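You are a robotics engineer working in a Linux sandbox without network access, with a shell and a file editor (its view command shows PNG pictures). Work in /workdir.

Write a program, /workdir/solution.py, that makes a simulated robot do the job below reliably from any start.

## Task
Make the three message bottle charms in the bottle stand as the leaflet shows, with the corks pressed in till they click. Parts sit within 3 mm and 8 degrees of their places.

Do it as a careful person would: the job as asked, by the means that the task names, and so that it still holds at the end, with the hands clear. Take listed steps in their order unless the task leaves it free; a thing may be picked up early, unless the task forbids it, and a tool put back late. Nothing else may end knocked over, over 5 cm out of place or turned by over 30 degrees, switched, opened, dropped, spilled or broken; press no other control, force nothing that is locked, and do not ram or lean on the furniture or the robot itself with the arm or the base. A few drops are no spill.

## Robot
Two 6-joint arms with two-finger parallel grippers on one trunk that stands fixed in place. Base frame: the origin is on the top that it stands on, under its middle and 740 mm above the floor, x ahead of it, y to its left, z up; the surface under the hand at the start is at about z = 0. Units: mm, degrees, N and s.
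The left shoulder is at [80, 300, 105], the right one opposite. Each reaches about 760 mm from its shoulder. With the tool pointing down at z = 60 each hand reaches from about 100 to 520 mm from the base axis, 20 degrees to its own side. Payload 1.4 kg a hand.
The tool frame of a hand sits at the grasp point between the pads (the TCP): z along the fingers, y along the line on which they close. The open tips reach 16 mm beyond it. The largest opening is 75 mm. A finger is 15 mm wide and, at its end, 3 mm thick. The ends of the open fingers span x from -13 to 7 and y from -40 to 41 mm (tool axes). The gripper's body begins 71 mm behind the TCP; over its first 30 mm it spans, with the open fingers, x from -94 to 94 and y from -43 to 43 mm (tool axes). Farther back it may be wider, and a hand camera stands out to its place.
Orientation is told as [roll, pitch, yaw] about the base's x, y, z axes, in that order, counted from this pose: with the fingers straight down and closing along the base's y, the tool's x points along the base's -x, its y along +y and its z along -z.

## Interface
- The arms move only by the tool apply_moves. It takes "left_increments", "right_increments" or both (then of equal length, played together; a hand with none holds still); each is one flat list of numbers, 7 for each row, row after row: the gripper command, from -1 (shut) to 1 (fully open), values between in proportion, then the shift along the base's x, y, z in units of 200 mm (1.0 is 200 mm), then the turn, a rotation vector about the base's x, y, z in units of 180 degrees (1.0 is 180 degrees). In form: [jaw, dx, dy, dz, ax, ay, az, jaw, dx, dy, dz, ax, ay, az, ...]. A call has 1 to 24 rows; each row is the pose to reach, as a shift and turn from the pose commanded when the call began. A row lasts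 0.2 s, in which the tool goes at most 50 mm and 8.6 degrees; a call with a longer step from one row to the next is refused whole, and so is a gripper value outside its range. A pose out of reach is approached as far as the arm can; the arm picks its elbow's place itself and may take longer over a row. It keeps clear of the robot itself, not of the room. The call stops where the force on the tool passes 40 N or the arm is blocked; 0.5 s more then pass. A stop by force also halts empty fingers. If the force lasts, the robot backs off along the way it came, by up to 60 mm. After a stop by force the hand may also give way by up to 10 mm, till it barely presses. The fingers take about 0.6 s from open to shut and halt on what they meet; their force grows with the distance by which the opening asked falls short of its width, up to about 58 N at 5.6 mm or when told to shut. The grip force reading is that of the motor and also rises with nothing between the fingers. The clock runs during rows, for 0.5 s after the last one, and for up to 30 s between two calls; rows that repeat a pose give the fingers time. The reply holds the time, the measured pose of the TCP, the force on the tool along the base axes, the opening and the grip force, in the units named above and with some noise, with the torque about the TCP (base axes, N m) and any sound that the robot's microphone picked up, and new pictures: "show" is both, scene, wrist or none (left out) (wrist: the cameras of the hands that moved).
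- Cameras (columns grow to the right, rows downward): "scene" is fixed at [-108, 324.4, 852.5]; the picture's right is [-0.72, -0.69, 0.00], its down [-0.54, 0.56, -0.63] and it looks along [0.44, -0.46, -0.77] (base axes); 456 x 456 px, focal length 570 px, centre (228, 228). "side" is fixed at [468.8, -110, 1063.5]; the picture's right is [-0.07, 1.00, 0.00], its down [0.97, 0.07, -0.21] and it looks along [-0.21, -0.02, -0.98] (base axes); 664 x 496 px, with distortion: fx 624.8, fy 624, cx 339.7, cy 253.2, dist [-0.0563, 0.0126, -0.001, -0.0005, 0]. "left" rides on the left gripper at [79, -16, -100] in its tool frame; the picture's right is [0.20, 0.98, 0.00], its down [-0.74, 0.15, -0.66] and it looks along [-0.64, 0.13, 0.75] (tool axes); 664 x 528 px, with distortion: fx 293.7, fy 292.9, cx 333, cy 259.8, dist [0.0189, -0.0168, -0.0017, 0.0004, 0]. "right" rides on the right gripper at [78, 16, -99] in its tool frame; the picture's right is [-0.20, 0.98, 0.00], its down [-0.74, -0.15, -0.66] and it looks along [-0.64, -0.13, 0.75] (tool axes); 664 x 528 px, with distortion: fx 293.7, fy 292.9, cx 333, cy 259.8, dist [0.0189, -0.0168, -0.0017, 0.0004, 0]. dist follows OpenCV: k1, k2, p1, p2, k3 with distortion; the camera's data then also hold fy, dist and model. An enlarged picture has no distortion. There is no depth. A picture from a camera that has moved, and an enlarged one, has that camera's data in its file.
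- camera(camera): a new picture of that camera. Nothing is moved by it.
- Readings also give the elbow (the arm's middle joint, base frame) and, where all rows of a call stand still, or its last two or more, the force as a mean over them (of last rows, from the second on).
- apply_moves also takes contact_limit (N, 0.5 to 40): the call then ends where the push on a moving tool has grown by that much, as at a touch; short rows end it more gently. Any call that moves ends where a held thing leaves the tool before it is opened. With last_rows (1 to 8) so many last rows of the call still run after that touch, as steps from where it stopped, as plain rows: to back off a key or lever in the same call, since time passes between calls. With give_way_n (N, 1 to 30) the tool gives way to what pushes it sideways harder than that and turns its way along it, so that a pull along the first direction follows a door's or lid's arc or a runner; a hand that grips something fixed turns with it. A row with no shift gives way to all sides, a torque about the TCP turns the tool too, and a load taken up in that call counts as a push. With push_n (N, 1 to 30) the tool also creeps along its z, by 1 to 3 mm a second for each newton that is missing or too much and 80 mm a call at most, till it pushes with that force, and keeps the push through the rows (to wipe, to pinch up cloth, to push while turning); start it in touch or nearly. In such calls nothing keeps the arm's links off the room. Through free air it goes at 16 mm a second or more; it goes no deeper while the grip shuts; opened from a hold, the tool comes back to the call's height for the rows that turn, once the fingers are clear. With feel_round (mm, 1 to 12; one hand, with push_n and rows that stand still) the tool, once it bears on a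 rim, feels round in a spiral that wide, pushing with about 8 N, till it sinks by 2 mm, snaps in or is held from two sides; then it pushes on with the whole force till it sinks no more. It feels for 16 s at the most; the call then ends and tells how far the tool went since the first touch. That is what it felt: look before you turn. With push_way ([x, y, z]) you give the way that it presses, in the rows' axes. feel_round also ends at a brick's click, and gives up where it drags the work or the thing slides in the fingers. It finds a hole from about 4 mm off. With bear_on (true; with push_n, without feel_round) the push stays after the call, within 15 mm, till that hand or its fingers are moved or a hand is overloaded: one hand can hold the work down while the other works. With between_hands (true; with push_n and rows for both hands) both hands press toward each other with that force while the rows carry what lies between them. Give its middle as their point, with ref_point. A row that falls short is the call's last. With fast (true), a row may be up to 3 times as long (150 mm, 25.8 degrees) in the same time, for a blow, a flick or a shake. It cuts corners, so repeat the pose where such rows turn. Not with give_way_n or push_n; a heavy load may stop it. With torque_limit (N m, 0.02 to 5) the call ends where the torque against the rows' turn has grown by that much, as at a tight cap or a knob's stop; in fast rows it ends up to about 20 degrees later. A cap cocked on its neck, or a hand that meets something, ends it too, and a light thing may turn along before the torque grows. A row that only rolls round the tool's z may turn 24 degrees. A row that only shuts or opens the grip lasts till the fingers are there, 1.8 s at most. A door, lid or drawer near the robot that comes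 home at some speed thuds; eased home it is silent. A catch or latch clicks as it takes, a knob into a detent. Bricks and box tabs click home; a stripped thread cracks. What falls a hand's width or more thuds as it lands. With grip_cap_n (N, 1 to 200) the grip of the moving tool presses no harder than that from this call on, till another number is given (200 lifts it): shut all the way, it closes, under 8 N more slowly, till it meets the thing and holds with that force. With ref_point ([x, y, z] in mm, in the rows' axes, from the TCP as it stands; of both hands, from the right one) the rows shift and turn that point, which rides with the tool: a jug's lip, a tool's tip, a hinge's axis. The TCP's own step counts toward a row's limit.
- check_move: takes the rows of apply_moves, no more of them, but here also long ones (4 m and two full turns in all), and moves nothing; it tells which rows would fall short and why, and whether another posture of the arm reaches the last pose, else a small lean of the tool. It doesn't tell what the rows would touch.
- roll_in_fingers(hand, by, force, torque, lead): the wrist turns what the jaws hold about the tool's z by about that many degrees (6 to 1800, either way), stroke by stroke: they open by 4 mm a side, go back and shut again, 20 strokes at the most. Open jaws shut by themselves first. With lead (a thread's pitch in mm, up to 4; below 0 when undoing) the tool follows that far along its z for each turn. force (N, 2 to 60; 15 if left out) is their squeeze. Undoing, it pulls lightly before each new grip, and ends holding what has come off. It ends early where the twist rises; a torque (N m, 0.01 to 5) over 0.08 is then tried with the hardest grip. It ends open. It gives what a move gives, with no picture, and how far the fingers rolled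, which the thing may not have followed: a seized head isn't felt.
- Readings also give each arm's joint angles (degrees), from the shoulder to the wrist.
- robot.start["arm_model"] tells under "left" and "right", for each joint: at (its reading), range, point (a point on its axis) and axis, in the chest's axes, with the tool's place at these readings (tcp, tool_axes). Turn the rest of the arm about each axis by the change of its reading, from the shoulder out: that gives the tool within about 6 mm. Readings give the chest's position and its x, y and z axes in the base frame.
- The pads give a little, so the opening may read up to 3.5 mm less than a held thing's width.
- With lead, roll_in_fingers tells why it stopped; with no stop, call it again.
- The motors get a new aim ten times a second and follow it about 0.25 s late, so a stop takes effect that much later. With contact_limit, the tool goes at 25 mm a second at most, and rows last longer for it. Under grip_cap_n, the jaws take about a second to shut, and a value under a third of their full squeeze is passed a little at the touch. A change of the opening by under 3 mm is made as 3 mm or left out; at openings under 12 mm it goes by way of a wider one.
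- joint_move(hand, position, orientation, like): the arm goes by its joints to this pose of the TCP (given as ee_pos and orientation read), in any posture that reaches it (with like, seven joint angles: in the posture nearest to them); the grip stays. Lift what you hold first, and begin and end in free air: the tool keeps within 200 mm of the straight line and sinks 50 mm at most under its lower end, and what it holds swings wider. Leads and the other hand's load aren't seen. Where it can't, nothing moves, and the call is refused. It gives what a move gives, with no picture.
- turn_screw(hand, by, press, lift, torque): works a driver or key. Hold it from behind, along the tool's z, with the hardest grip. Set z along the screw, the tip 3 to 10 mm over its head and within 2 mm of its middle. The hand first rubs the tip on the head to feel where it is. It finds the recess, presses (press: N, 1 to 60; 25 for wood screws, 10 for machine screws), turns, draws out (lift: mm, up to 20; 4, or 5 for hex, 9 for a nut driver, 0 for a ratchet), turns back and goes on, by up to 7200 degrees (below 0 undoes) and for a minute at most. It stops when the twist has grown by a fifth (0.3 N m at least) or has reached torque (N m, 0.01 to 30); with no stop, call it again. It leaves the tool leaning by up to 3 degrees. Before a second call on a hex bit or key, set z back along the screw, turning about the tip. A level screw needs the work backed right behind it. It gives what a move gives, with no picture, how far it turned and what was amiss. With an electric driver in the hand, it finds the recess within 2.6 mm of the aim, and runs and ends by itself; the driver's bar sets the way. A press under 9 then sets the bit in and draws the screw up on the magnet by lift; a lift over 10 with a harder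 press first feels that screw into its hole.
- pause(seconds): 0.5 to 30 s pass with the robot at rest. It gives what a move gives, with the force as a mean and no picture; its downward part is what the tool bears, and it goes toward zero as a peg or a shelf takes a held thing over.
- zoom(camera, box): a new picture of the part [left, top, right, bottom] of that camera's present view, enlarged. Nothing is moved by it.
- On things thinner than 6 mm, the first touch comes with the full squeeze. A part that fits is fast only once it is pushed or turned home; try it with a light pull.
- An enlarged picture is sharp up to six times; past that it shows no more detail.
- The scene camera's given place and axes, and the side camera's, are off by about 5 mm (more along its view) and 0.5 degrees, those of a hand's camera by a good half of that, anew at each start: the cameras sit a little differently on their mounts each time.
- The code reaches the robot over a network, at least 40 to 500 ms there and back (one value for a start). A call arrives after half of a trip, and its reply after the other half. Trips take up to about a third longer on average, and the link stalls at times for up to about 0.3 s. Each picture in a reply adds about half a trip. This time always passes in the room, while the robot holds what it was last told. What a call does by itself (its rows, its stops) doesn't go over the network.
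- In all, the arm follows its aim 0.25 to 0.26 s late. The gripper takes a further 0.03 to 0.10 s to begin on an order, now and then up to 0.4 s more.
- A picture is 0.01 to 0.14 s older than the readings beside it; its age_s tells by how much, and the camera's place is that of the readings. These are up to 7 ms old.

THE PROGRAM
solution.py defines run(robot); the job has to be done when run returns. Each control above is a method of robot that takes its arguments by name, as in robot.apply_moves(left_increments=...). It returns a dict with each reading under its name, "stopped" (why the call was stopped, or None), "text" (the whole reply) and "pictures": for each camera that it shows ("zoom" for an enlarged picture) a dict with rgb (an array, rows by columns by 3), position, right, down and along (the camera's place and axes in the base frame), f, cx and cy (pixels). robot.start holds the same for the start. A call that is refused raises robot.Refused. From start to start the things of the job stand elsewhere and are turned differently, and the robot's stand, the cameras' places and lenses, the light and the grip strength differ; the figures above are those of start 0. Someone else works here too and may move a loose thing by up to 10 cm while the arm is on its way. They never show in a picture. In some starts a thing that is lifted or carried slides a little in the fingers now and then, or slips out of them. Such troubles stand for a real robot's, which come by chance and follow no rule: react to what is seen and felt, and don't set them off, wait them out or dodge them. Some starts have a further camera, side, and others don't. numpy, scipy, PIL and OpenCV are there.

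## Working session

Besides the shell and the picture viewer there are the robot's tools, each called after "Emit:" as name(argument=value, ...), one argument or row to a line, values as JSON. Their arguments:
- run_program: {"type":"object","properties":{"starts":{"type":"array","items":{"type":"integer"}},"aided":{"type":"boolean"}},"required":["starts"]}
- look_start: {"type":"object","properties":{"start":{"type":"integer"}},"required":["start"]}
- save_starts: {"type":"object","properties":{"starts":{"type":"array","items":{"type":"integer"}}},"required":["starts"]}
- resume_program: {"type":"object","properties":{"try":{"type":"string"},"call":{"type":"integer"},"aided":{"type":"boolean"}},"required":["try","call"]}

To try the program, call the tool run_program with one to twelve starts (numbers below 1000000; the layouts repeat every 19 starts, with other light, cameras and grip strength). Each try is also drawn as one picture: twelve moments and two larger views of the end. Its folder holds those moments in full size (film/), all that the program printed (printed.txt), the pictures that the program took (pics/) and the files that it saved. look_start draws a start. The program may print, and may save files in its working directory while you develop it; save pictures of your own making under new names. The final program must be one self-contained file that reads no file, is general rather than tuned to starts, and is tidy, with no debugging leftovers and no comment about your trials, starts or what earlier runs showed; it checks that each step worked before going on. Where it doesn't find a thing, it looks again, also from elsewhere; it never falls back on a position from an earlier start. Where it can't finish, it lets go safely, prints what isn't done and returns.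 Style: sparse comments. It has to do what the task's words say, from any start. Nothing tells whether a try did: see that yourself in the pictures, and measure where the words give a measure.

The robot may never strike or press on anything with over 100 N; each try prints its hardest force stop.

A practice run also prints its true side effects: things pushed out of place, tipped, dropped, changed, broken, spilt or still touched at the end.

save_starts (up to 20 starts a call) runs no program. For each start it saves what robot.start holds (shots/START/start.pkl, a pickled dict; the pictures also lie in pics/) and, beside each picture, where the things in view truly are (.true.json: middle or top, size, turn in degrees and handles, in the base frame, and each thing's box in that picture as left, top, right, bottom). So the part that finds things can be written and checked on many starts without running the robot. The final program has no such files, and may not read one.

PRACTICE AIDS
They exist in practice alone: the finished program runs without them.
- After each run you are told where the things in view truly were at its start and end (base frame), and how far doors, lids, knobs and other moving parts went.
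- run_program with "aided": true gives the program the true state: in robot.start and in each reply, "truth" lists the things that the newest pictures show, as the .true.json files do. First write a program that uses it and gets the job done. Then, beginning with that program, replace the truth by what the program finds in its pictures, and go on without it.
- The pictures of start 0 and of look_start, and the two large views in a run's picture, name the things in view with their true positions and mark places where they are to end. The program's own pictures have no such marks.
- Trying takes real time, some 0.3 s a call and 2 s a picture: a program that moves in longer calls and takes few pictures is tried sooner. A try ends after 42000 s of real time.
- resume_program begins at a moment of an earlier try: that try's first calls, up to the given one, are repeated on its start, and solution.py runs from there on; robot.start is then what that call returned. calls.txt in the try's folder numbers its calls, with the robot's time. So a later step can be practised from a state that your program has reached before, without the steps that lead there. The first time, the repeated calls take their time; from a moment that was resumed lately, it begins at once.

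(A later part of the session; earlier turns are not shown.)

```bash
cd /workdir; ls; wc -l src/*.py; ls runs | tail -8; cat build.sh
```

```text
__pycache__
b1.txt
b2.txt
bak
bench.py
big.py
build.sh
cases.py
dev.py
ed.py
fake.py
fits.py
lg.sh
log.txt
mont.py
old_geom.py
old_view.py
peers.py
pics
replan.py
runs
shots
slips.py
solution.py
src
start0
t1.py
t10.py
t11.py
t12.py
t13.py
t14.py
t15.py
t16.py
t17.py
t18.py
t19.py
t2.py
t20.py
t21.py
t22.py
t23.py
t24.py
t25.py
t26.py
t3.py
t30.py
t31.py
t32.py
t33.py
t34.py
t35.py
t36.py
t37.py
t38.py
t39.py
t4.py
t5.py
t6.py
t7.py
t8.py
t9.py
tab.py
tg.py
tl.py
tr.py
v
   179 src/a_geom.py
    93 src/b_view.py
   296 src/c_room.py
   489 src/d_parts.py
   273 src/e_arm.py
   214 src/f_cell.py
   228 src/g_sight.py
   223 src/h_plan.py
   325 src/i_job.py
     6 src/w_run.py
    45 src/x_collect.py
   126 src/x_dev.py
     5 src/x_exp.py
    49 src/x_fing.py
    14 src/x_fric.py
    10 src/x_res.py
    24 src/x_restore.py
  2599 total
018_start22
018_start28
019_start19
019_start20
019_start24
019_start28
019_start32
019_start33
#!/bin/bash
# usage: build.sh [extra src names]
cd /workdir; cat src/[a-w]_*.py $(for n in "$@"; do echo src/$n.py; done) > solution.py; python3 -m py_compile solution.py
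```

```bash
cd /workdir; (timeout 500 python3 bench.py 100 20 cork 2>&1 | tail -5); (timeout 300 python3 tg.py bottle 2>&1 | tail -8)
```

```text
106 up NOPUT [191. -67.  10.] [0.72 0.7  0.  ] own [145. -98.  10.] 2s
{'up ok': 10, 't': 68.18615078926086, 'relay ok': 9, 'up NOPUT': 1}
019_start32 99 err [ 2.8 -1.7  0. ] tilt -1 turned 0 endon 10 q0.82
89 median [ 0.68  0.35  0.26 41.1   0.59] 90% [ 1.62  0.91  0.85 64.48  0.74]
```

```bash
cd /workdir; cp -r src bak/c7a; ./build.sh x_dev x_exp; cat src/x_exp.py; cat src/w_run.py; wc solution.py
```

```text
_run = run
def run(robot):
    try: _run(Spy(robot))
    finally: say('END'); finish()


def run(robot):
    job = Job(robot)
    job.attempt(job.work)
    job.finish()
  2457  15547 122589 solution.py
```

Emit:
run_program(
  starts=[51,52,40,42,46,53],
  aided=true,
)

```text
start 51: the program ran to its end; ended at 1281 s after 799 calls; force stops 0; side effects: cover fabric was pushed out of place; picture: runs/020_start51/film.png
truly, at the start (base frame, mm): charm bottle middle [420.0, -13.0, 10.0], turned 89.0 degrees; pink glass pearl middle [223.0, -369.0, 7.0], turned -2.0 degrees; blue paper scroll middle [271.0, -566.0, 23.0], turned 58.0 degrees; charm bottle middle [382.0, 181.0, 10.0], turned 179.0 degrees; yellow glass pearl middle [288.0, -461.0, 15.0], turned 153.0 degrees; green paper scroll middle [225.0, -415.0, 23.0], turned 165.0 degrees; charm bottle middle [262.0, 120.0, 37.0], turned -113.0 degrees; teal glass pearl middle [240.0, -571.0, 15.0], turned -61.0 degrees; red paper scroll middle [237.0, -494.0, 23.0], turned -18.0 degrees; cork stopper middle [402.0, 86.0, 10.0], turned -101.0 degrees; cork stopper middle [466.0, -57.0, 10.0], turned 8.0 degrees; cork stopper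 middle [209.0, 125.0, 18.0], turned 39.0 degrees; bottle charm leaflet middle [521.0, -321.0, 133.0], turned -91.0 degrees; floral fabric middle [288.0, 280.0, 22.0], its own corners [[221.0, 370.0, 6.0], [161.0, 274.0, 0.0], [300.0, 191.0, 23.0], [410.0, 196.0, 1.0]], 23% lying open; bottle stand middle [217.0, -247.0, 11.0], turned -90.0 degrees; purple paper scroll middle [317.0, -527.0, 23.0], turned -90.0 degrees
truly, at the end (base frame, mm): charm bottle middle [217.0, -303.0, 41.0], turned 40.0 degrees; pink glass pearl middle [217.0, -191.0, 22.0], turned 127.0 degrees; blue paper scroll middle [216.0, -189.0, 43.0], turned 137.0 degrees; charm bottle middle [216.0, -190.0, 41.0], turned 74.0 degrees; yellow glass pearl middle [216.0, -246.0, 22.0], turned 174.0 degrees; green paper scroll middle [216.0, -247.0, 43.0], turned 170.0 degrees; charm bottle middle [216.0, -246.0, 41.0], turned 161.0 degrees; teal glass pearl middle [216.0, -304.0, 22.0], turned -66.0 degrees; red paper scroll middle [218.0, -303.0, 43.0], turned 13.0 degrees; cork stopper middle [217.0, -303.0, 76.0], turned -91.0 degrees; cork stopper middle [216.0, -190.0, 76.0], turned 90.0 degrees; cork stopper middle [216.0, -246.0, 76.0], turned 90.0 degrees; bottle stand middle [217.0, -247.0, 11.0], turned -90.0 degrees; bottle charm leaflet middle [521.0, -321.0, 133.0], turned -91.0 degrees; black glass pearl middle [207.0, -477.0, 18.0], turned -90.0 degrees
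T98 install bottle 0 the bottle is not in the stand
T196 install bottle 2 the bottle does not show where it was
T269 install bottle 0 the bottle does not show where it was
T338 install bottle 0 the bottle does not show where it was

start 52: the program ran to its end; ended at 1218 s after 745 calls; force stops 0; side effects: none; picture: runs/020_start52/film.png
truly, at the start (base frame, mm): charm bottle middle [417.0, -26.0, 10.0], turned -88.0 degrees; pink glass pearl middle [192.0, -452.0, 15.0], turned 63.0 degrees; blue paper scroll middle [289.0, -589.0, 23.0], turned -18.0 degrees; charm bottle middle [374.0, -101.0, 37.0], turned 17.0 degrees; yellow glass pearl middle [347.0, -644.0, 15.0], turned -59.0 degrees; green paper scroll middle [351.0, -513.0, 23.0], turned 6.0 degrees; charm bottle middle [349.0, 136.0, 10.0], turned 169.0 degrees; teal glass pearl middle [257.0, -485.0, 15.0], turned 93.0 degrees; red paper scroll middle [379.0, -535.0, 23.0], turned -84.0 degrees; cork stopper middle [340.0, -233.0, 10.0], turned -78.0 degrees; cork stopper middle [459.0, 58.0, 10.0], turned 10.0 degrees; cork stopper middle [238.0, -203.0, 10.0], turned -91.0 degrees; black glass pearl middle [207.0, -527.0, 18.0], turned -90.0 degrees; scroll board middle [257.0, -552.0, 9.0], turned -90.0 degrees; floral fabric middle [287.0, 230.0, 23.0], its own corners [[220.0, 320.0, 5.0], [161.0, 224.0, 0.0], [297.0, 142.0, 24.0], [409.0, 142.0, 2.0]], 22% lying open; purple paper scroll middle [317.0, -577.0, 23.0], turned -90.0 degrees
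truly, at the end (base frame, mm): charm bottle middle [217.0, -297.0, 41.0], turned -30.0 degrees; pink glass pearl middle [218.0, -240.0, 22.0], turned 139.0 degrees; blue paper scroll middle [216.0, -241.0, 43.0], turned 44.0 degrees; charm bottle middle [217.0, -241.0, 41.0], turned -17.0 degrees; yellow glass pearl middle [218.0, -299.0, 22.0], turned -51.0 degrees; green paper scroll middle [218.0, -297.0, 43.0], turned 30.0 degrees; charm bottle middle [217.0, -354.0, 41.0], turned 68.0 degrees; teal glass pearl middle [218.0, -353.0, 22.0], turned 123.0 degrees; red paper scroll middle [217.0, -354.0, 43.0], turned -78.0 degrees; cork stopper middle [217.0, -297.0, 76.0], turned -92.0 degrees; cork stopper middle [217.0, -354.0, 76.0], turned -93.0 degrees; cork stopper middle [217.0, -241.0, 76.0], turned -88.0 degrees; floral fabric middle [287.0, 230.0, 23.0], its own corners [[220.0, 320.0, 5.0], [161.0, 224.0, 0.0], [296.0, 142.0, 24.0], [410.0, 142.0, 2.0]], 23% lying open; bottle stand middle [217.0, -297.0, 11.0], turned -90.0 degrees; bottle charm leaflet middle [526.0, -302.0, 133.0], turned -91.0 degrees
T164 install bottle 1 the bottle does not go in

start 40: the program ran to its end; ended at 927 s after 670 calls; force stops 0; side effects: none; picture: runs/020_start40/film.png
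truly, at the start (base frame, mm): charm bottle middle [326.0, 74.0, 37.0], turned -165.0 degrees; pink glass pearl middle [342.0, -504.0, 15.0], turned -151.0 degrees; blue paper scroll middle [372.0, -457.0, 23.0], turned -111.0 degrees; charm bottle middle [395.0, 163.0, 37.0], turned 124.0 degrees; yellow glass pearl middle [449.0, -421.0, 15.0], turned 20.0 degrees; green paper scroll middle [463.0, -318.0, 15.0], turned 128.0 degrees; charm bottle middle [344.0, -77.0, 29.0], turned -30.0 degrees; teal glass pearl middle [441.0, -563.0, 15.0], turned -48.0 degrees; red paper scroll middle [459.0, -378.0, 23.0], turned 135.0 degrees; cork stopper middle [442.0, 5.0, 18.0], turned -48.0 degrees; cork stopper middle [527.0, 93.0, 10.0], turned 157.0 degrees; cork stopper middle [316.0, 160.0, 18.0], turned -78.0 degrees; floral fabric middle [387.0, 330.0, 24.0], its own corners [[320.0, 420.0, 5.0], [261.0, 324.0, 0.0], [400.0, 241.0, 26.0], [510.0, 243.0, 1.0]], 23% lying open; black glass pearl middle [303.0, -430.0, 18.0], turned -89.0 degrees; scroll board middle [353.0, -455.0, 9.0], turned -89.0 degrees; purple paper scroll middle [413.0, -479.0, 23.0], turned -89.0 degrees
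truly, at the end (base frame, mm): charm bottle middle [317.0, -197.0, 41.0], turned 165.0 degrees; pink glass pearl middle [316.0, -140.0, 22.0], turned -71.0 degrees; blue paper scroll middle [317.0, -141.0, 43.0], turned -50.0 degrees; charm bottle middle [317.0, -253.0, 41.0], turned 77.0 degrees; yellow glass pearl middle [318.0, -196.0, 22.0], turned 21.0 degrees; green paper scroll middle [316.0, -197.0, 43.0], turned 147.0 degrees; charm bottle middle [317.0, -140.0, 41.0], turned -38.0 degrees; teal glass pearl middle [318.0, -254.0, 22.0], turned 54.0 degrees; red paper scroll middle [317.0, -252.0, 43.0], turned 153.0 degrees; cork stopper middle [317.0, -140.0, 76.0], turned -88.0 degrees; cork stopper middle [317.0, -253.0, 76.0], turned 88.0 degrees; cork stopper middle [317.0, -197.0, 76.0], turned 89.0 degrees; black glass pearl middle [303.0, -430.0, 18.0], turned -89.0 degrees; bottle stand middle [317.0, -197.0, 11.0], turned -90.0 degrees; floral fabric middle [387.0, 330.0, 24.0], its own corners [[320.0, 420.0, 5.0], [261.0, 324.0, 0.0], [400.0, 241.0, 26.0], [510.0, 243.0, 1.0]], 23% lying open

start 42: the program ran to its end; ended at 814 s after 590 calls; force stops 0; side effects: none; picture: runs/020_start42/film.png
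truly, at the start (base frame, mm): charm bottle middle [366.0, 124.0, 37.0], turned -101.0 degrees; pink glass pearl middle [349.0, -505.0, 15.0], turned -120.0 degrees; blue paper scroll middle [340.0, -400.0, 23.0], turned 4.0 degrees; charm bottle middle [313.0, 160.0, 37.0], turned 76.0 degrees; yellow glass pearl middle [450.0, -580.0, 15.0], turned -68.0 degrees; green paper scroll middle [323.0, -571.0, 23.0], turned 61.0 degrees; charm bottle middle [294.0, -38.0, 37.0], turned 78.0 degrees; teal glass pearl middle [467.0, -378.0, 15.0], turned 174.0 degrees; red paper scroll middle [361.0, -360.0, 23.0], turned -134.0 degrees; cork stopper middle [347.0, 32.0, 18.0], turned -150.0 degrees; cork stopper middle [470.0, 86.0, 18.0], turned -86.0 degrees; cork stopper middle [475.0, -8.0, 18.0], turned -70.0 degrees; floral fabric middle [387.0, 330.0, 24.0], its own corners [[320.0, 420.0, 5.0], [261.0, 324.0, 0.0], [400.0, 241.0, 26.0], [510.0, 243.0, 1.0]], 23% lying open; bottle stand middle [317.0, -197.0, 11.0], turned -90.0 degrees; black glass pearl middle [310.0, -445.0, 18.0], turned -99.0 degrees; scroll board middle [356.0, -477.0, 9.0], turned -99.0 degrees
truly, at the end (base frame, mm): charm bottle middle [317.0, -197.0, 41.0], turned -135.0 degrees; pink glass pearl middle [317.0, -141.0, 22.0], turned -44.0 degrees; blue paper scroll middle [317.0, -140.0, 43.0], turned 64.0 degrees; charm bottle middle [317.0, -253.0, 41.0], turned 30.0 degrees; yellow glass pearl middle [318.0, -197.0, 22.0], turned -121.0 degrees; green paper scroll middle [316.0, -198.0, 43.0], turned 128.0 degrees; charm bottle middle [317.0, -141.0, 41.0], turned -27.0 degrees; teal glass pearl middle [318.0, -253.0, 22.0], turned 128.0 degrees; red paper scroll middle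 [317.0, -254.0, 43.0], turned -105.0 degrees; cork stopper middle [317.0, -141.0, 76.0], turned 91.0 degrees; cork stopper middle [317.0, -253.0, 76.0], turned -93.0 degrees; cork stopper middle [317.0, -197.0, 76.0], turned -92.0 degrees; floral fabric middle [387.0, 330.0, 24.0], its own corners [[320.0, 420.0, 5.0], [261.0, 324.0, 0.0], [400.0, 241.0, 26.0], [510.0, 243.0, 1.0]], 23% lying open; bottle stand middle [317.0, -197.0, 11.0], turned -90.0 degrees; black glass pearl middle [310.0, -445.0, 18.0], turned -99.0 degrees
T536 install cork 2 the cork sits badly in the fingers

start 46: the program ran to its end; ended at 1031 s after 685 calls; force stops 0; side effects: none; picture: runs/020_start46/film.png
truly, at the start (base frame, mm): charm bottle middle [368.0, 173.0, 37.0], turned 60.0 degrees; pink glass pearl middle [464.0, -457.0, 15.0], turned -78.0 degrees; blue paper scroll middle [450.0, -416.0, 23.0], turned -54.0 degrees; charm bottle middle [532.0, 105.0, 10.0], turned 84.0 degrees; yellow glass pearl middle [442.0, -319.0, 7.0], turned -149.0 degrees; green paper scroll middle [499.0, -581.0, 15.0], turned -15.0 degrees; charm bottle middle [353.0, 33.0, 37.0], turned 103.0 degrees; teal glass pearl middle [486.0, -370.0, 15.0], turned -55.0 degrees; red paper scroll middle [446.0, -362.0, 23.0], turned 32.0 degrees; cork stopper middle [370.0, -37.0, 18.0], turned 35.0 degrees; cork stopper middle [478.0, 21.0, 18.0], turned 164.0 degrees; cork stopper middle [316.0, -43.0, 18.0], turned -93.0 degrees; floral fabric middle [387.0, 330.0, 24.0], its own corners [[320.0, 420.0, 5.0], [261.0, 324.0, 0.0], [400.0, 241.0, 26.0], [510.0, 243.0, 1.0]], 23% lying open; bottle stand middle [317.0, -197.0, 11.0], turned -90.0 degrees; black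 glass pearl middle [307.0, -427.0, 18.0], turned -90.0 degrees; scroll board middle [357.0, -452.0, 9.0], turned -90.0 degrees
truly, at the end (base frame, mm): charm bottle middle [317.0, -197.0, 41.0], turned 28.0 degrees; pink glass pearl middle [317.0, -140.0, 22.0], turned 72.0 degrees; blue paper scroll middle [318.0, -142.0, 43.0], turned -6.0 degrees; charm bottle middle [317.0, -253.0, 41.0], turned -145.0 degrees; yellow glass pearl middle [318.0, -196.0, 22.0], turned 144.0 degrees; green paper scroll middle [317.0, -197.0, 43.0], turned 37.0 degrees; charm bottle middle [317.0, -141.0, 41.0], turned 89.0 degrees; teal glass pearl middle [316.0, -253.0, 22.0], turned 72.0 degrees; red paper scroll middle [316.0, -254.0, 43.0], turned 53.0 degrees; cork stopper middle [317.0, -197.0, 76.0], turned 92.0 degrees; cork stopper middle [317.0, -253.0, 76.0], turned 88.0 degrees; cork stopper middle [317.0, -141.0, 76.0], turned -90.0 degrees; floral fabric middle [387.0, 330.0, 24.0], its own corners [[320.0, 420.0, 5.0], [261.0, 324.0, 0.0], [400.0, 241.0, 26.0], [510.0, 243.0, 1.0]], 23% lying open; black glass pearl middle [307.0, -427.0, 18.0], turned -90.0 degrees; bottle stand middle [317.0, -197.0, 11.0], turned -90.0 degrees
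T169 install bottle 2 the right arm was stopped: the pose is out of reach
T178 install bottle 2 the right arm was stopped: the pose is out of reach
T249 install bottle 2 the bottle does not go in

start 53: the program ran to its end; ended at 876 s after 637 calls; force stops 0; side effects: none; picture: runs/020_start53/film.png
truly, at the start (base frame, mm): charm bottle middle [329.0, 154.0, 37.0], turned 102.0 degrees; pink glass pearl middle [398.0, -587.0, 7.0], turned 11.0 degrees; blue paper scroll middle [394.0, -313.0, 6.0], turned 0.0 degrees; charm bottle middle [339.0, 20.0, 37.0], turned 148.0 degrees; yellow glass pearl middle [372.0, -505.0, 15.0], turned 161.0 degrees; green paper scroll middle [370.0, -379.0, 23.0], turned 45.0 degrees; charm bottle middle [518.0, 112.0, 10.0], turned 90.0 degrees; teal glass pearl middle [454.0, -404.0, 15.0], turned -55.0 degrees; red paper scroll middle [329.0, -344.0, 23.0], turned -27.0 degrees; cork stopper middle [483.0, 138.0, 10.0], turned 112.0 degrees; cork stopper middle [496.0, 45.0, 10.0], turned 26.0 degrees; cork stopper middle [345.0, 85.0, 18.0], turned -120.0 degrees; floral fabric middle [387.0, 330.0, 24.0], its own corners [[320.0, 420.0, 5.0], [261.0, 324.0, 0.0], [400.0, 241.0, 26.0], [510.0, 243.0, 1.0]], 23% lying open; bottle stand middle [317.0, -197.0, 11.0], turned -90.0 degrees; black glass pearl middle [307.0, -427.0, 18.0], turned -90.0 degrees; scroll board middle [357.0, -452.0, 9.0], turned -90.0 degrees
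truly, at the end (base frame, mm): charm bottle middle [317.0, -197.0, 41.0], turned 62.0 degrees; pink glass pearl middle [317.0, -140.0, 22.0], turned 146.0 degrees; blue paper scroll middle [318.0, -141.0, 43.0], turned -34.0 degrees; charm bottle middle [317.0, -141.0, 41.0], turned 141.0 degrees; yellow glass pearl middle [317.0, -197.0, 22.0], turned -138.0 degrees; green paper scroll middle [316.0, -196.0, 43.0], turned 82.0 degrees; charm bottle middle [318.0, -253.0, 41.0], turned 90.0 degrees; teal glass pearl middle [318.0, -253.0, 22.0], turned -36.0 degrees; red paper scroll middle [317.0, -252.0, 43.0], turned -9.0 degrees; cork stopper middle [318.0, -253.0, 76.0], turned 89.0 degrees; cork stopper middle [317.0, -197.0, 76.0], turned -90.0 degrees; cork stopper middle [317.0, -141.0, 76.0], turned 88.0 degrees; floral fabric middle [387.0, 330.0, 24.0], its own corners [[320.0, 420.0, 5.0], [261.0, 324.0, 0.0], [400.0, 241.0, 26.0], [510.0, 243.0, 1.0]], 23% lying open; black glass pearl middle [307.0, -427.0, 18.0], turned -90.0 degrees; bottle stand middle [317.0, -197.0, 11.0], turned -90.0 degrees
T189 install bottle 2 the right arm was stopped: stopped in row 5 (right hand): the held thing left the tool; the commanded pose is now the measured one
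```

```bash
cd /workdir; cat lg.sh; ./lg.sh 020_start51 0 420 'zzz' 170 | head -190
```

```text
#!/bin/bash
# lg.sh run from to [grep -v pattern]: log lines between two call numbers
awk -v a=$2 -v b=$3 '{n=substr($1,2)+0; if (n>=a && n<=b) print}' /workdir/runs/$1/log.txt | grep -v -E "${4:-zzzz}" | sed -E 's/ [0-9]+s\]/]/; s/\[ +/[/g; s/ +/ /g; s/\. / /g; s/\.\]/]/g' | cut -c1-${5:-170}
[3] look v0 right [-68 -22 14 83 -23 99] ['sc', 'st'] inno [3.04 0.75]
[5] look v1 right [3 10 -3 83 -38 79] ['bo'] inno [1.54 0.61]
[8] look v2 right [8 0 7 85 19 -96] ['sc', 'st'] inno [3.31 0.32]
[10] look v3 right [70 -17 28 83 28 -93] ['bo', 'st'] inno [2.13 0.17]
[12] look v4 right [-28 18 -14 78 22 -25] ['sc'] inno [0.61 0.13]
[16] look v5 left [-71 -3 -0 83 -24 111] ['bo', 'st'] inno [11.45 4.52]
[19] look v6 left [-8 -1 -8 85 17 -86] ['bo'] inno [5.66 1.66]
[21] look v7 left [-50 -3 -5 74 2 -111] ['bo'] inno [2.26 0.33]
[24] look v8 left [-67 23 -20 82 -24 46] ['bo'] inno [1.19 0.08]
[27] look v9 right [-29 -2 0 84 17 -12] ['sc'] inno [0.47 0.11]
[28] seen f0 yellow pearl [287.5 -460.1 14.8] [-0 0.01 1 ] q0.94 c0.98 m0.080 k0.0 err [0.3 -0.3 -0.2] tilt 1/0
[28] seated [287.4 -460.1 14.9] err [0.3 -0.2 -0.1] tilt 0/0
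[29] seen f1 teal pearl [239.3 -570.6 14.3] [0.01 0 1 ] q0.94 c0.99 m0.019 k0.0 err [-0 -0.7 -0.7] tilt 0/0
[29] seated [239.1 -570.2 14.9] err [-0.2 -0.3 -0.1] tilt 0/0
[30] seen f2 blue scroll [269.8 -564.7 24.3] [-0 0 1] q0.84 c1.00 m0.013 k0.0 err [-0.5 0.1 1.3] tilt 0/0
[30] seated [270.1 -565.2 23.5] err [-0.2 -0.4 0.5] tilt 0/0
[31] seen f3 purple scroll [314 -524.2 27.7] [-0.01 0.01 1 ] q0.69 c1.00 m0.029 k0.0 err [-2.3 1.6 4.7] tilt 1/0
[31] seated [316.4 -526.3 23 ] err [0.2 -0.5 0 ] tilt 0/0
[32] NOT f4 cork [301.7 -552.9 25.5] [0.2 0.98 0.06] q0.19 c0.65 m0.007 k-1.0 err [-162.9 -497.2 15.5] tilt 86/90
[33] NOT f5 cork [298.7 -407 27.5] [-0.01 1 -0 ] q0.27 c0.26 m0.007 k-1.0 err [-165.9 -351.4 17.5] tilt 90/90
[34] NOT f6 cork [298.5 -577.5 26.4] [0.22 0.97 -0.06] q0.17 c0.26 m0.010 k-1.0 err [-166 -521.9 16.4] tilt 93/90
[35] NOT f7 cork [542 -536.8 7.1] [0.97 -0.25 0.05] q0.45 c0.77 m0.007 k0.0 err [77.4 -481.2 -2.9] tilt 87/90
[36] NOT f8 cork [297.5 -503.7 30 ] [-0.98 0.19 0.06] q0.22 c0.61 m0.008 k-1.0 err [-167.1 -448.1 20 ] tilt 87/90
[37] seen f9 red scroll [236.6 -493.8 21.4] [0 -0.01 1 ] q0.87 c1.00 m0.222 k0.0 err [0.4 -0.9 -1.6] tilt 0/0
[37] seated [236.1 -493.1 23.4] err [-0.1 -0.2 0.4] tilt 0/0
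[39] look v20 right [-14 -14 9 84 -1 -27] ['bo', 'sc', 'st'] inno [0.72 0.43]
[40] seen f10 cork [466.4 -55.1 8.6] [0.13 -0.99 -0.01] q0.98 c0.89 m0.063 k0.9 err [1.9 0.6 -1.4] tilt 91/90
[40] seated [465.1 -56.3 9.7] err [0.6 -0.6 -0.3] tilt 90/90
[41] seen f11 pink pearl [222.6 -367.7 4.7] [-0 -0.01 1 ] q0.94 c0.98 m0.023 k0.0 err [0.8 0.2 -2.3] tilt 0/0
[41] seated [222.2 -367.7 6.5] err [0.4 0.2 -0.5] tilt 0/0
[42] NOT f12 cork [526.4 -537.1 19.6] [-0.03 0.02 -1 ] q0.31 c0.87 m0.006 k-0.2 err [61.9 -481.4 9.6] tilt 178/90
[43] seen f13 bottle [419.2 -11.5 9.3] [1 -0 -0.01] q0.76 c0.94 m0.009 k1.0 err [0.8 0.3 -0.7] tilt 91/90
[43] seated [418.4 -12.4 10 ] err [0 -0.6 -0 ] tilt 90/90
[44] seen f14 green scroll [224.3 -414.1 22.2] [0 -0 1] q0.86 c1.00 m0.169 k0.0 err [0.5 -0.1 -0.8] tilt 0/0
[44] seated [224 -413.8 23.4] err [0.2 0.1 0.4] tilt 0/0
[46] look v26 right [18 -8 4 82 -11 3] ['bo', 'st'] inno [0.7 0.18]
[47] seen f15 cork [401.7 89.3 8.3] [0.19 0.98 0.02] q0.89 c0.90 m0.083 k-0.1 err [1.4 1.9 -1.7] tilt 89/90
[47] seated [400.5 87.5 9.7] err [0.2 0.1 -0.3] tilt 90/90
[48] seen f16 cork [209.1 138.4 8.7] [0.64 -0.77 -0.05] q0.94 c0.88 m0.059 k1.0 err [1.9 12.3 -9.3] tilt 93/90
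[48] seated [208.8 137.1 9.7] err [1.6 11.1 -8.3] tilt 90/90
[49] NOT f17 cork [326.4 167.3 14.2] [-0.76 0.65 0.06] q0.16 c0.15 m0.043 k-1.0 err [-73.9 80 4.2] tilt 87/90
[50] seen f18 bottle [259.2 117.3 40.1] [-0 -0.01 1 ] q0.88 c0.86 m0.011 k0.8 err [-1 -3.9 3.1] tilt 1/0
[50] seated [260.2 121.1 37.5] err [-0 -0 0.5] tilt 0/0
[51] NOT f19 bottle [315.1 183.5 10.1] [-0.83 0.55 0.05] q0.47 c0.20 m0.010 k0.7 err [-65 1.2 0.1] tilt 87/89
[52] NOT f20 bottle [353.3 171.7 13.9] [0.94 0.33 -0.07] q0.30 c0.27 m0.028 k-0.4 err [-26.8 -10.7 3.9] tilt 94/89
[55] look v33 left [-33 5 -1 71 26 -36] ['bo', 'st'] inno [0.75 0.14]
[56] NOT f21 cork [210.7 -163.9 7.1] [-0.96 0.29 0.03] q0.14 c0.60 m0.045 k-1.0 err [-253.8 -108.4 -2.9] tilt 88/90
[57] NOT f22 cork [232.8 -169.3 14.1] [0.95 -0.32 -0.07] q0.24 c0.60 m0.021 k-0.8 err [-231.8 -113.9 4.1] tilt 94/90
[58] NOT f23 cork [199 -163.6 7.3] [-0.95 0.3 0.03] q0.23 c0.60 m0.037 k-1.1 err [-265.6 -108.1 -2.7] tilt 88/90
[60] look v37 left [-12 -3 1 79 16 -14] ['bo'] inno [0.5 0.14]
[61] seen f24 bottle [381.8 181.7 8.5] [0.03 1 -0.01] q0.72 c0.75 m0.016 k0.9 err [1.6 -0.6 -1.5] tilt 90/89
[61] seated [380.8 181.9 10 ] err [0.7 -0.5 -0 ] tilt 90/89
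[61] BEGIN install bottle 0 clock 118.7
[63] look v39 left [-18 2 15 67 24 -4] ['bo', 'st'] inno [0.96 0.23]
[64] seen f25 bottle [260 121.2 37.8] [0 -0 1] q0.90 c0.31 m0.011 k1.0 err [0.1 0.1 0.8] tilt 0/0
[64] seated [260.1 121 37.5] err [0.1 -0.1 0.5] tilt 0/0
[64] PLAN bottle [260 121 37] [0 -0 1] right home cost 7 at [6.5 -0 25.9] lean 20 open 33.5 0s
[66] jaw 33.5 {} 33.7 0.0
[68] look v41 right [64 35 -28 63 -1 -2] ['bo'] inno [0.79 0.11]
[69] follow f26 bottle [260 120.9 37.6] [0 -0 1] err [-0.1 -0.2 0.6] tilt 0/0
[69] seated [260.1 121 37.5] err [0 -0.1 0.5] tilt 0/0
[70] line right left [0.11 0.34 -0.11] 0.30 F [4.3 8.7 2.2] w 33.7
[71] line right left [0.44 0.19 -0.11] 0.31 F [1.2 2.6 0.1] w 33.7
[72] line right left [-0.31 -1.85 -1.59] 0.55 F [0.7 1.6 -0.3] w 33.7
[73] line right left [0.33 -0.39 1.39] 0.26 F [0.2 1.5 0 ] w 33.7
[74] jaw 0 {'grip_cap_n': 20} 18.7 16.0
[77] look v43 right [37 -26 38 61 10 29] ['bo', 'sc', 'st'] inno [0.91 0.19]
[78] gauge f27 bottle [218.9 -189.1 82.3] [0.17 0.02 0.98] q0.56 at [4.2 0.5 27 ] ax [-0.49 -0 -0.87] err [2.3 0.8 0.3] tilt 10/0
[80] look v45 right [45 -34 43 59 20 42] ['bo', 'sc', 'st'] inno [1.13 0.19]
[81] gauge f28 bottle [217 -191.2 81.5] [0.01 0 1 ] q0.50 at [4 0.4 28.2] ax [-0.49 0 -0.87] err [3.4 -0.4 0.5] tilt 0/9
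[82] line right left [-0.53 -0.84 -0.55] 0.56 F [-0.1 0.3 0.6] w 18.7
[83] line right left [-0.42 -0.61 0.85] 0.43 F [0.9 0 1.4] w 18.7
[84] look v47 right [46 -34 48 55 21 43] ['bo', 'sc', 'st'] inno [0.39 0.12]
[85] gauge f29 bottle [217.2 -191.3 60.8] [0 -0 1] q0.59 at [3 -0 31.1] ax [-0.49 0 -0.87] err [5.6 -0.4 -2.2] tilt 0/9
[86] line right left [-0.28 -0.31 0.56] 0.28 F [0.9 -0.3 -0.7] w 18.7
[87] line right left [0.99 0.93 0.86] 0.23 F [0 0.6 0.7] w 18.7
[88] line right left [-0.15 0.25 -2.34] 0.23 F [0.7 0.5 -0.3] w 18.7
[89] line right left [-0.35 0.44 1.06] 0.23 F [1 0.7 0.9] w 18.7
[90] line right left [-0.77 -0.23 -1.74] 0.30 F [0.3 -1.2 -1.7] w 18.7
[91] line right left [0.55 0.67 1.96] 0.21 F [0.5 0 0.1] w 18.7
[92] line right left [1.15 -0.12 1.16] 0.17 F [0.2 -1 0.9] w 18.7
[93] line right left [1.68 0.06 1.86] 0.24 F [0.2 0.4 0.3] w 18.7
[94] jaw 35.5 {} 35.8 0.1
[97] look v49 right [0 -4 22 83 -15 45] ['bo', 'sc', 'st'] inno [0.87 0.15]
[98] PEER 0 v50 slant 1 []
[98] NOFOLLOW f30 bottle [215.4 -190 41 ] [0 0 1] err [3.9 0 -3 ] tilt 0/10
[98] TROUBLE install bottle 0 the bottle is not in the stand
[98] BEGIN install bottle 1 clock 174.7
[100] look v51 right [-13 -19 25 76 -32 31] ['bo', 'sc', 'st'] inno [0.95 0.15]
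[101] seen f31 bottle [207.6 -188.7 47 ] [-0.05 -0.05 1 ] q0.97 c0.02 m0.049 k1.0 err [-3.9 1.4 3 ] tilt 4/10
[101] seated [205.4 -190.4 51.1] err [-6.1 -0.3 7.1] tilt 1/10
[103] look v53 right [34 -15 23 84 12 81] ['bo', 'sc', 'st'] inno [0.95 0.26]
[104] seen f32 bottle [209.2 -189.5 45.1] [-0.1 0.01 0.99] q0.78 c0.07 m0.017 k1.0 err [-2.3 0.5 1.1] tilt 6/10
[104] seated [207 -189.4 44 ] err [-4.5 0.6 -0 ] tilt 0/10
[104] PLAN bottle [207 -189 44] [-0 -0 1] right home cost 2 at [-0 0 27] lean 0 open 33.5 0s
[105] jaw 33.5 {} 32.8 0.0
[107] look v55 right [36 -9 26 74 0 -0] ['bo', 'st'] inno [0.65 0.07]
[108] follow f33 bottle [207.8 -189.6 44.4] [-0.04 0 1 ] err [-3.7 0.3 0.4] tilt 2/10
[108] seated [207 -189.5 44.1] err [-4.5 0.5 0.1] tilt 0/10
[109] line right left [-0.86 0.29 1.24] 0.30 F [0.6 -1.2 0.9] w 32.8
[110] line right left [0.28 0.1 0.94] 0.20 F [-0.5 0.3 1.1] w 32.8
[111] line right left [0.17 -0.7 0.34] 0.12 F [-0.6 1.6 0.7] w 32.8
[112] line right left [0.57 -0.1 -0.05] 0.29 F [-0.9 -0.4 0.8] w 32.8
[113] jaw 0 {'grip_cap_n': 20} 18.7 16.6
[116] look v57 right [18 -13 30 73 0 3] ['bo', 'sc', 'st'] inno [0.58 0.16]
[117] gauge f34 bottle [222 -243.6 81.1] [-0.07 -0.02 1 ] q0.55 at [-2.8 0.4 26.8] ax [0.07 -0 -1 ] err [0.3 0.3 0.1] tilt 4/5
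[118] line right left [1.04 0.54 1.17] 0.51 F [0.3 1 -0.2] w 18.7
[119] line right left [-0.71 -0.44 0.83] 0.36 F [0 0.5 0.7] w 18.7
[120] look v59 right [18 -9 32 72 0 3] ['bo', 'sc', 'st'] inno [0.44 0.14]
[121] gauge f35 bottle [214.6 -246.8 63 ] [0 0 1] q0.55 at [-2.8 0.4 26.7] ax [0.07 -0 -1 ] err [0.8 0.1 -0 ] tilt 0/1
[122] line right left [0.31 -0.22 0.39] 0.38 F [0.4 -0.6 1.1] w 18.7
[123] line right left [-0.25 -0.33 0.18] 0.37 F [0.7 0.2 0 ] w 18.7
[124] line right left [-0.53 0.62 -0.12] 0.19 F [-0.4 -0.2 0.3] w 18.7
[125] line right left [-0.7 0.43 -0.12] 0.20 F [0.3 -0.3 0.3] w 18.7
[126] jaw 35.5 {} 35.8 0.1
[129] look v61 right [-19 -7 25 84 -14 40] ['sc', 'st'] inno [0.64 0.16]
[130] PEER 1 v62 slant 0 []
[130] follow f36 bottle [215.5 -245.8 40.8] [-0 0 1] err [0.7 0.1 -0.2] tilt 0/0
[130] seated [215.4 -245.8 41 ] err [0.6 0.1 -0 ] tilt 0/0
[130] BEGIN install bottle 2 clock 217.3
[132] look v63 right [29 15 10 41 -4 72] ['bo'] inno [0.85 0.1 ]
[133] seen f37 bottle [419.1 -11.8 8.1] [1 -0.01 0 ] q0.74 c0.82 m0.007 k1.0 err [1 -0.5 -1.9] tilt 90/90
[133] seated [417.9 -11.8 9.8] err [-0.2 -0.5 -0.2] tilt 90/90
[133] PLAN bottle [418 -12 10] [1 -0.01 -0 ] left relay cost 78 at [20.4 0 7.4] lean 104 open 33.5 2s
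[135] jaw 33.5 {} 33.7 0.1
[137] look v65 left [-39 47 -40 68 -6 -41] [] inno [0.79 0.15]
[138] follow f38 bottle [418 -13.1 9.3] [1 -0.01 0 ] err [-0.1 -1.7 -0.7] tilt 90/90
[138] seated [417.6 -13.1 9.8] err [-0.5 -1.7 -0.2] tilt 90/90
[139] line left left [0.57 0.17 2.79] 0.65 F [-0.1 -0.3 1.3] w 33.7
[140] line left left [-0.22 0.24 -1.57] 0.50 F [1.8 -1.2 1 ] w 33.7
[141] line left left [-0.51 -1.25 0.57] 0.53 F [1.5 -1.3 2.4] w 33.7
[142] line left left [-0.87 -0.28 -1.1 ] 0.50 F [1.5 -1.2 0.3] w 33.7
[143] jaw 0 {'grip_cap_n': 20} 19.3 17.6
[145] line left left [-0.84 0.66 -4.46] 0.83 F [1.7 -1.9 0.3] w 19.3
[146] line left left [1 -0.3 1.85] 0.42 F [0.9 -1.6 0.4] w 19.3
[147] line left left [-0.51 0.73 -1.79] 0.77 F [1.3 -2 0.4] w 19.3
[148] line left left [0.49 -0.03 2.25] 0.42 F [-0.1 0.1 -0.4] w 19.3
[149] jaw 27.3 {} 27.2 0.1
[151] look v67 left [-39 49 -44 71 -7 -42] [] inno [0.42 0.1 ]
[152] follow f39 bottle [416.3 -12.9 12.5] [1 -0.02 0.03] err [-3.8 -0.6 2.5] tilt 88/90
[152] seated [418.6 -12.8 10.3] err [-1.5 -0.5 0.3] tilt 90/90
[152] PLAN bottle [419 -13 10] [1 -0.02 0 ] left relay cost 85 at [-0.9 -0 12.7] lean 104 open 33.5 2s
[153] jaw 33.5 {} 33.1 0.1
[155] look v69 left [-41 43 -33 66 -7 -42] ['bo'] inno [0.8 0.14]
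[156] follow f40 bottle [419.7 -14.1 10.5] [1 -0.03 0 ] err [-0.6 -1.3 0.5] tilt 90/90
[156] seated [420 -14 10.1] err [-0.3 -1.3 0.1] tilt 90/90
[157] line left left [0.01 0.97 -0.9 ] 0.51 F [-1.3 1.2 0.1] w 33.1
[158] line left left [0.42 -0.7 2.58] 0.23 F [1.4 1.1 1.3] w 33.1
[159] line left left [-0.5 0.44 0.51] 0.24 F [0.4 0.5 1.4] w 33.1
[160] line left left [-0.39 0.46 -0.2 ] 0.24 F [-1.2 1.1 -0.1] w 33.1
[161] jaw 0 {'grip_cap_n': 20} 19.3 16.3
[162] command off [1.2 -0.5 4.1]
[163] line left left [-0.66 0.6 0.03] 0.10 F [2 -1.9 0 ] w 19.3
[164] line left left [1.1 -0.53 3.12] 0.41 F [-1.2 0 1 ] w 19.3
[165] line left left [0.31 0.22 1.05] 0.28 F [1.3 -0.5 0.6] w 19.3
[166] line left left [-0.46 0.76 -0.53] 0.14 F [2.2 -2.4 1.7] w 19.3
[167] jaw 27.3 {} 27.2 0.0
[169] look v71 left [-41 43 -32 66 -7 -43] ['bo'] inno [1.43 0.09]
[170] follow f41 bottle [418.2 -11.3 10.4] [1 -0.03 -0.01] err [-0.1 0.4 0.4] tilt 90/90
[170] seated [418.5 -11.3 10 ] err [0.1 0.4 0 ] tilt 90/90
[170] PLAN bottle [418 -11 10] [1 -0.03 -0 ] left relay cost 85 at [17.1 0 0.3] lean 132 open 33.5 2s
[171] jaw 33.5 {} 33.1 0.0
[173] look v73 left [-46 25 3 27 -26 -41] [] inno [0.51 0.05]
[174] follow f42 bottle [417.8 -12.1 8.9] [1 -0.03 -0 ] err [-0.5 -0.4 -1.1] tilt 90/90
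[174] seated [416.8 -12.1 9.6] err [-1.6 -0.5 -0.4] tilt 90/90
[175] line left left [-0.01 0.45 3.08] 0.43 F [1.2 0.1 1 ] w 33.1
[176] line left left [0.9 -0.26 1.34] 0.41 F [0.8 -0.4 0.3] w 33.1
[177] line left left [0.16 0.54 -0.06] 0.40 F [-0.4 -0.1 0.3] w 33.1
[178] line left left [0.46 -0.48 0.1 ] 0.42 F [-0.4 -0.6 1.5] w 33.1
[179] jaw 0 {'grip_cap_n': 20} 19.3 16.7
[180] command off [-0.1 -1.3 4.9]
[181] command off [-2.5 -0.6 -3.9]
[182] look v75 left [-61 35 -12 22 5 -8] ['st'] inno [1.56 0.19]
[183] gauge f43 bottle [309.3 -182.2 57 ] [0.48 -0.88 -0 ] q0.57 at [15.8 -0.3 -0.3] ax [-0.74 -0 0.68] err [-0.4 1.8 1 ] tilt 90/90
[184] line left left [0.94 0.62 3.73] 0.25 F [0.7 0 1 ] w 19.3
[185] line left left [-0.2 -0.61 1.16] 0.29 F [1.2 -0.3 0.2] w 19.3
[186] line left left [-0.15 -0.37 0.52] 0.29 F [0.9 0.1 0.6] w 19.3
[187] line left left [0.27 -0.43 1.17] 0.38 F [0.4 0 0.1] w 19.3
[188] jaw 35.5 {} 35.3 0.0
[190] look v77 left [-61 35 -11 20 5 -8] ['st'] inno [1.08 0.1 ]
[191] follow f44 bottle [305.7 -184.9 10.5] [0.47 -0.88 -0.01] err [-0 1.1 0.5] tilt 91/90
[191] seated [306 -185.4 10.1] err [0.3 0.6 0.1] tilt 90/90
[191] PLAN bottle [306 -185 10] [0.47 -0.88 -0 ] right up cost 52 at [-13.8 -0 22.6] lean -56 open 33.5 2s
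[193] jaw 33.5 {} 32.8 0.1
[195] look v79 right [8 8 22 72 -32 -113] ['bo', 'st'] inno [0.63 0.09]
[196] NOFOLLOW f45 bottle [306 -185.4 10.1] [0.47 -0.88 -0 ] err [0.3 0.6 0.1] tilt 90/90
[196] TROUBLE install bottle 2 the bottle does not show where it was
[196] BEGIN install bottle 0 clock 322.1
[199] look v81 left [-18 19 -5 79 -11 -97] [] inno [1.07 0.06]
[200] seen f46 bottle [381.3 181.9 8.3] [-0.03 1 0.06] q0.64 c0.68 m0.020 k1.0 err [1.6 -0.3 -1.7] tilt 86/89
```

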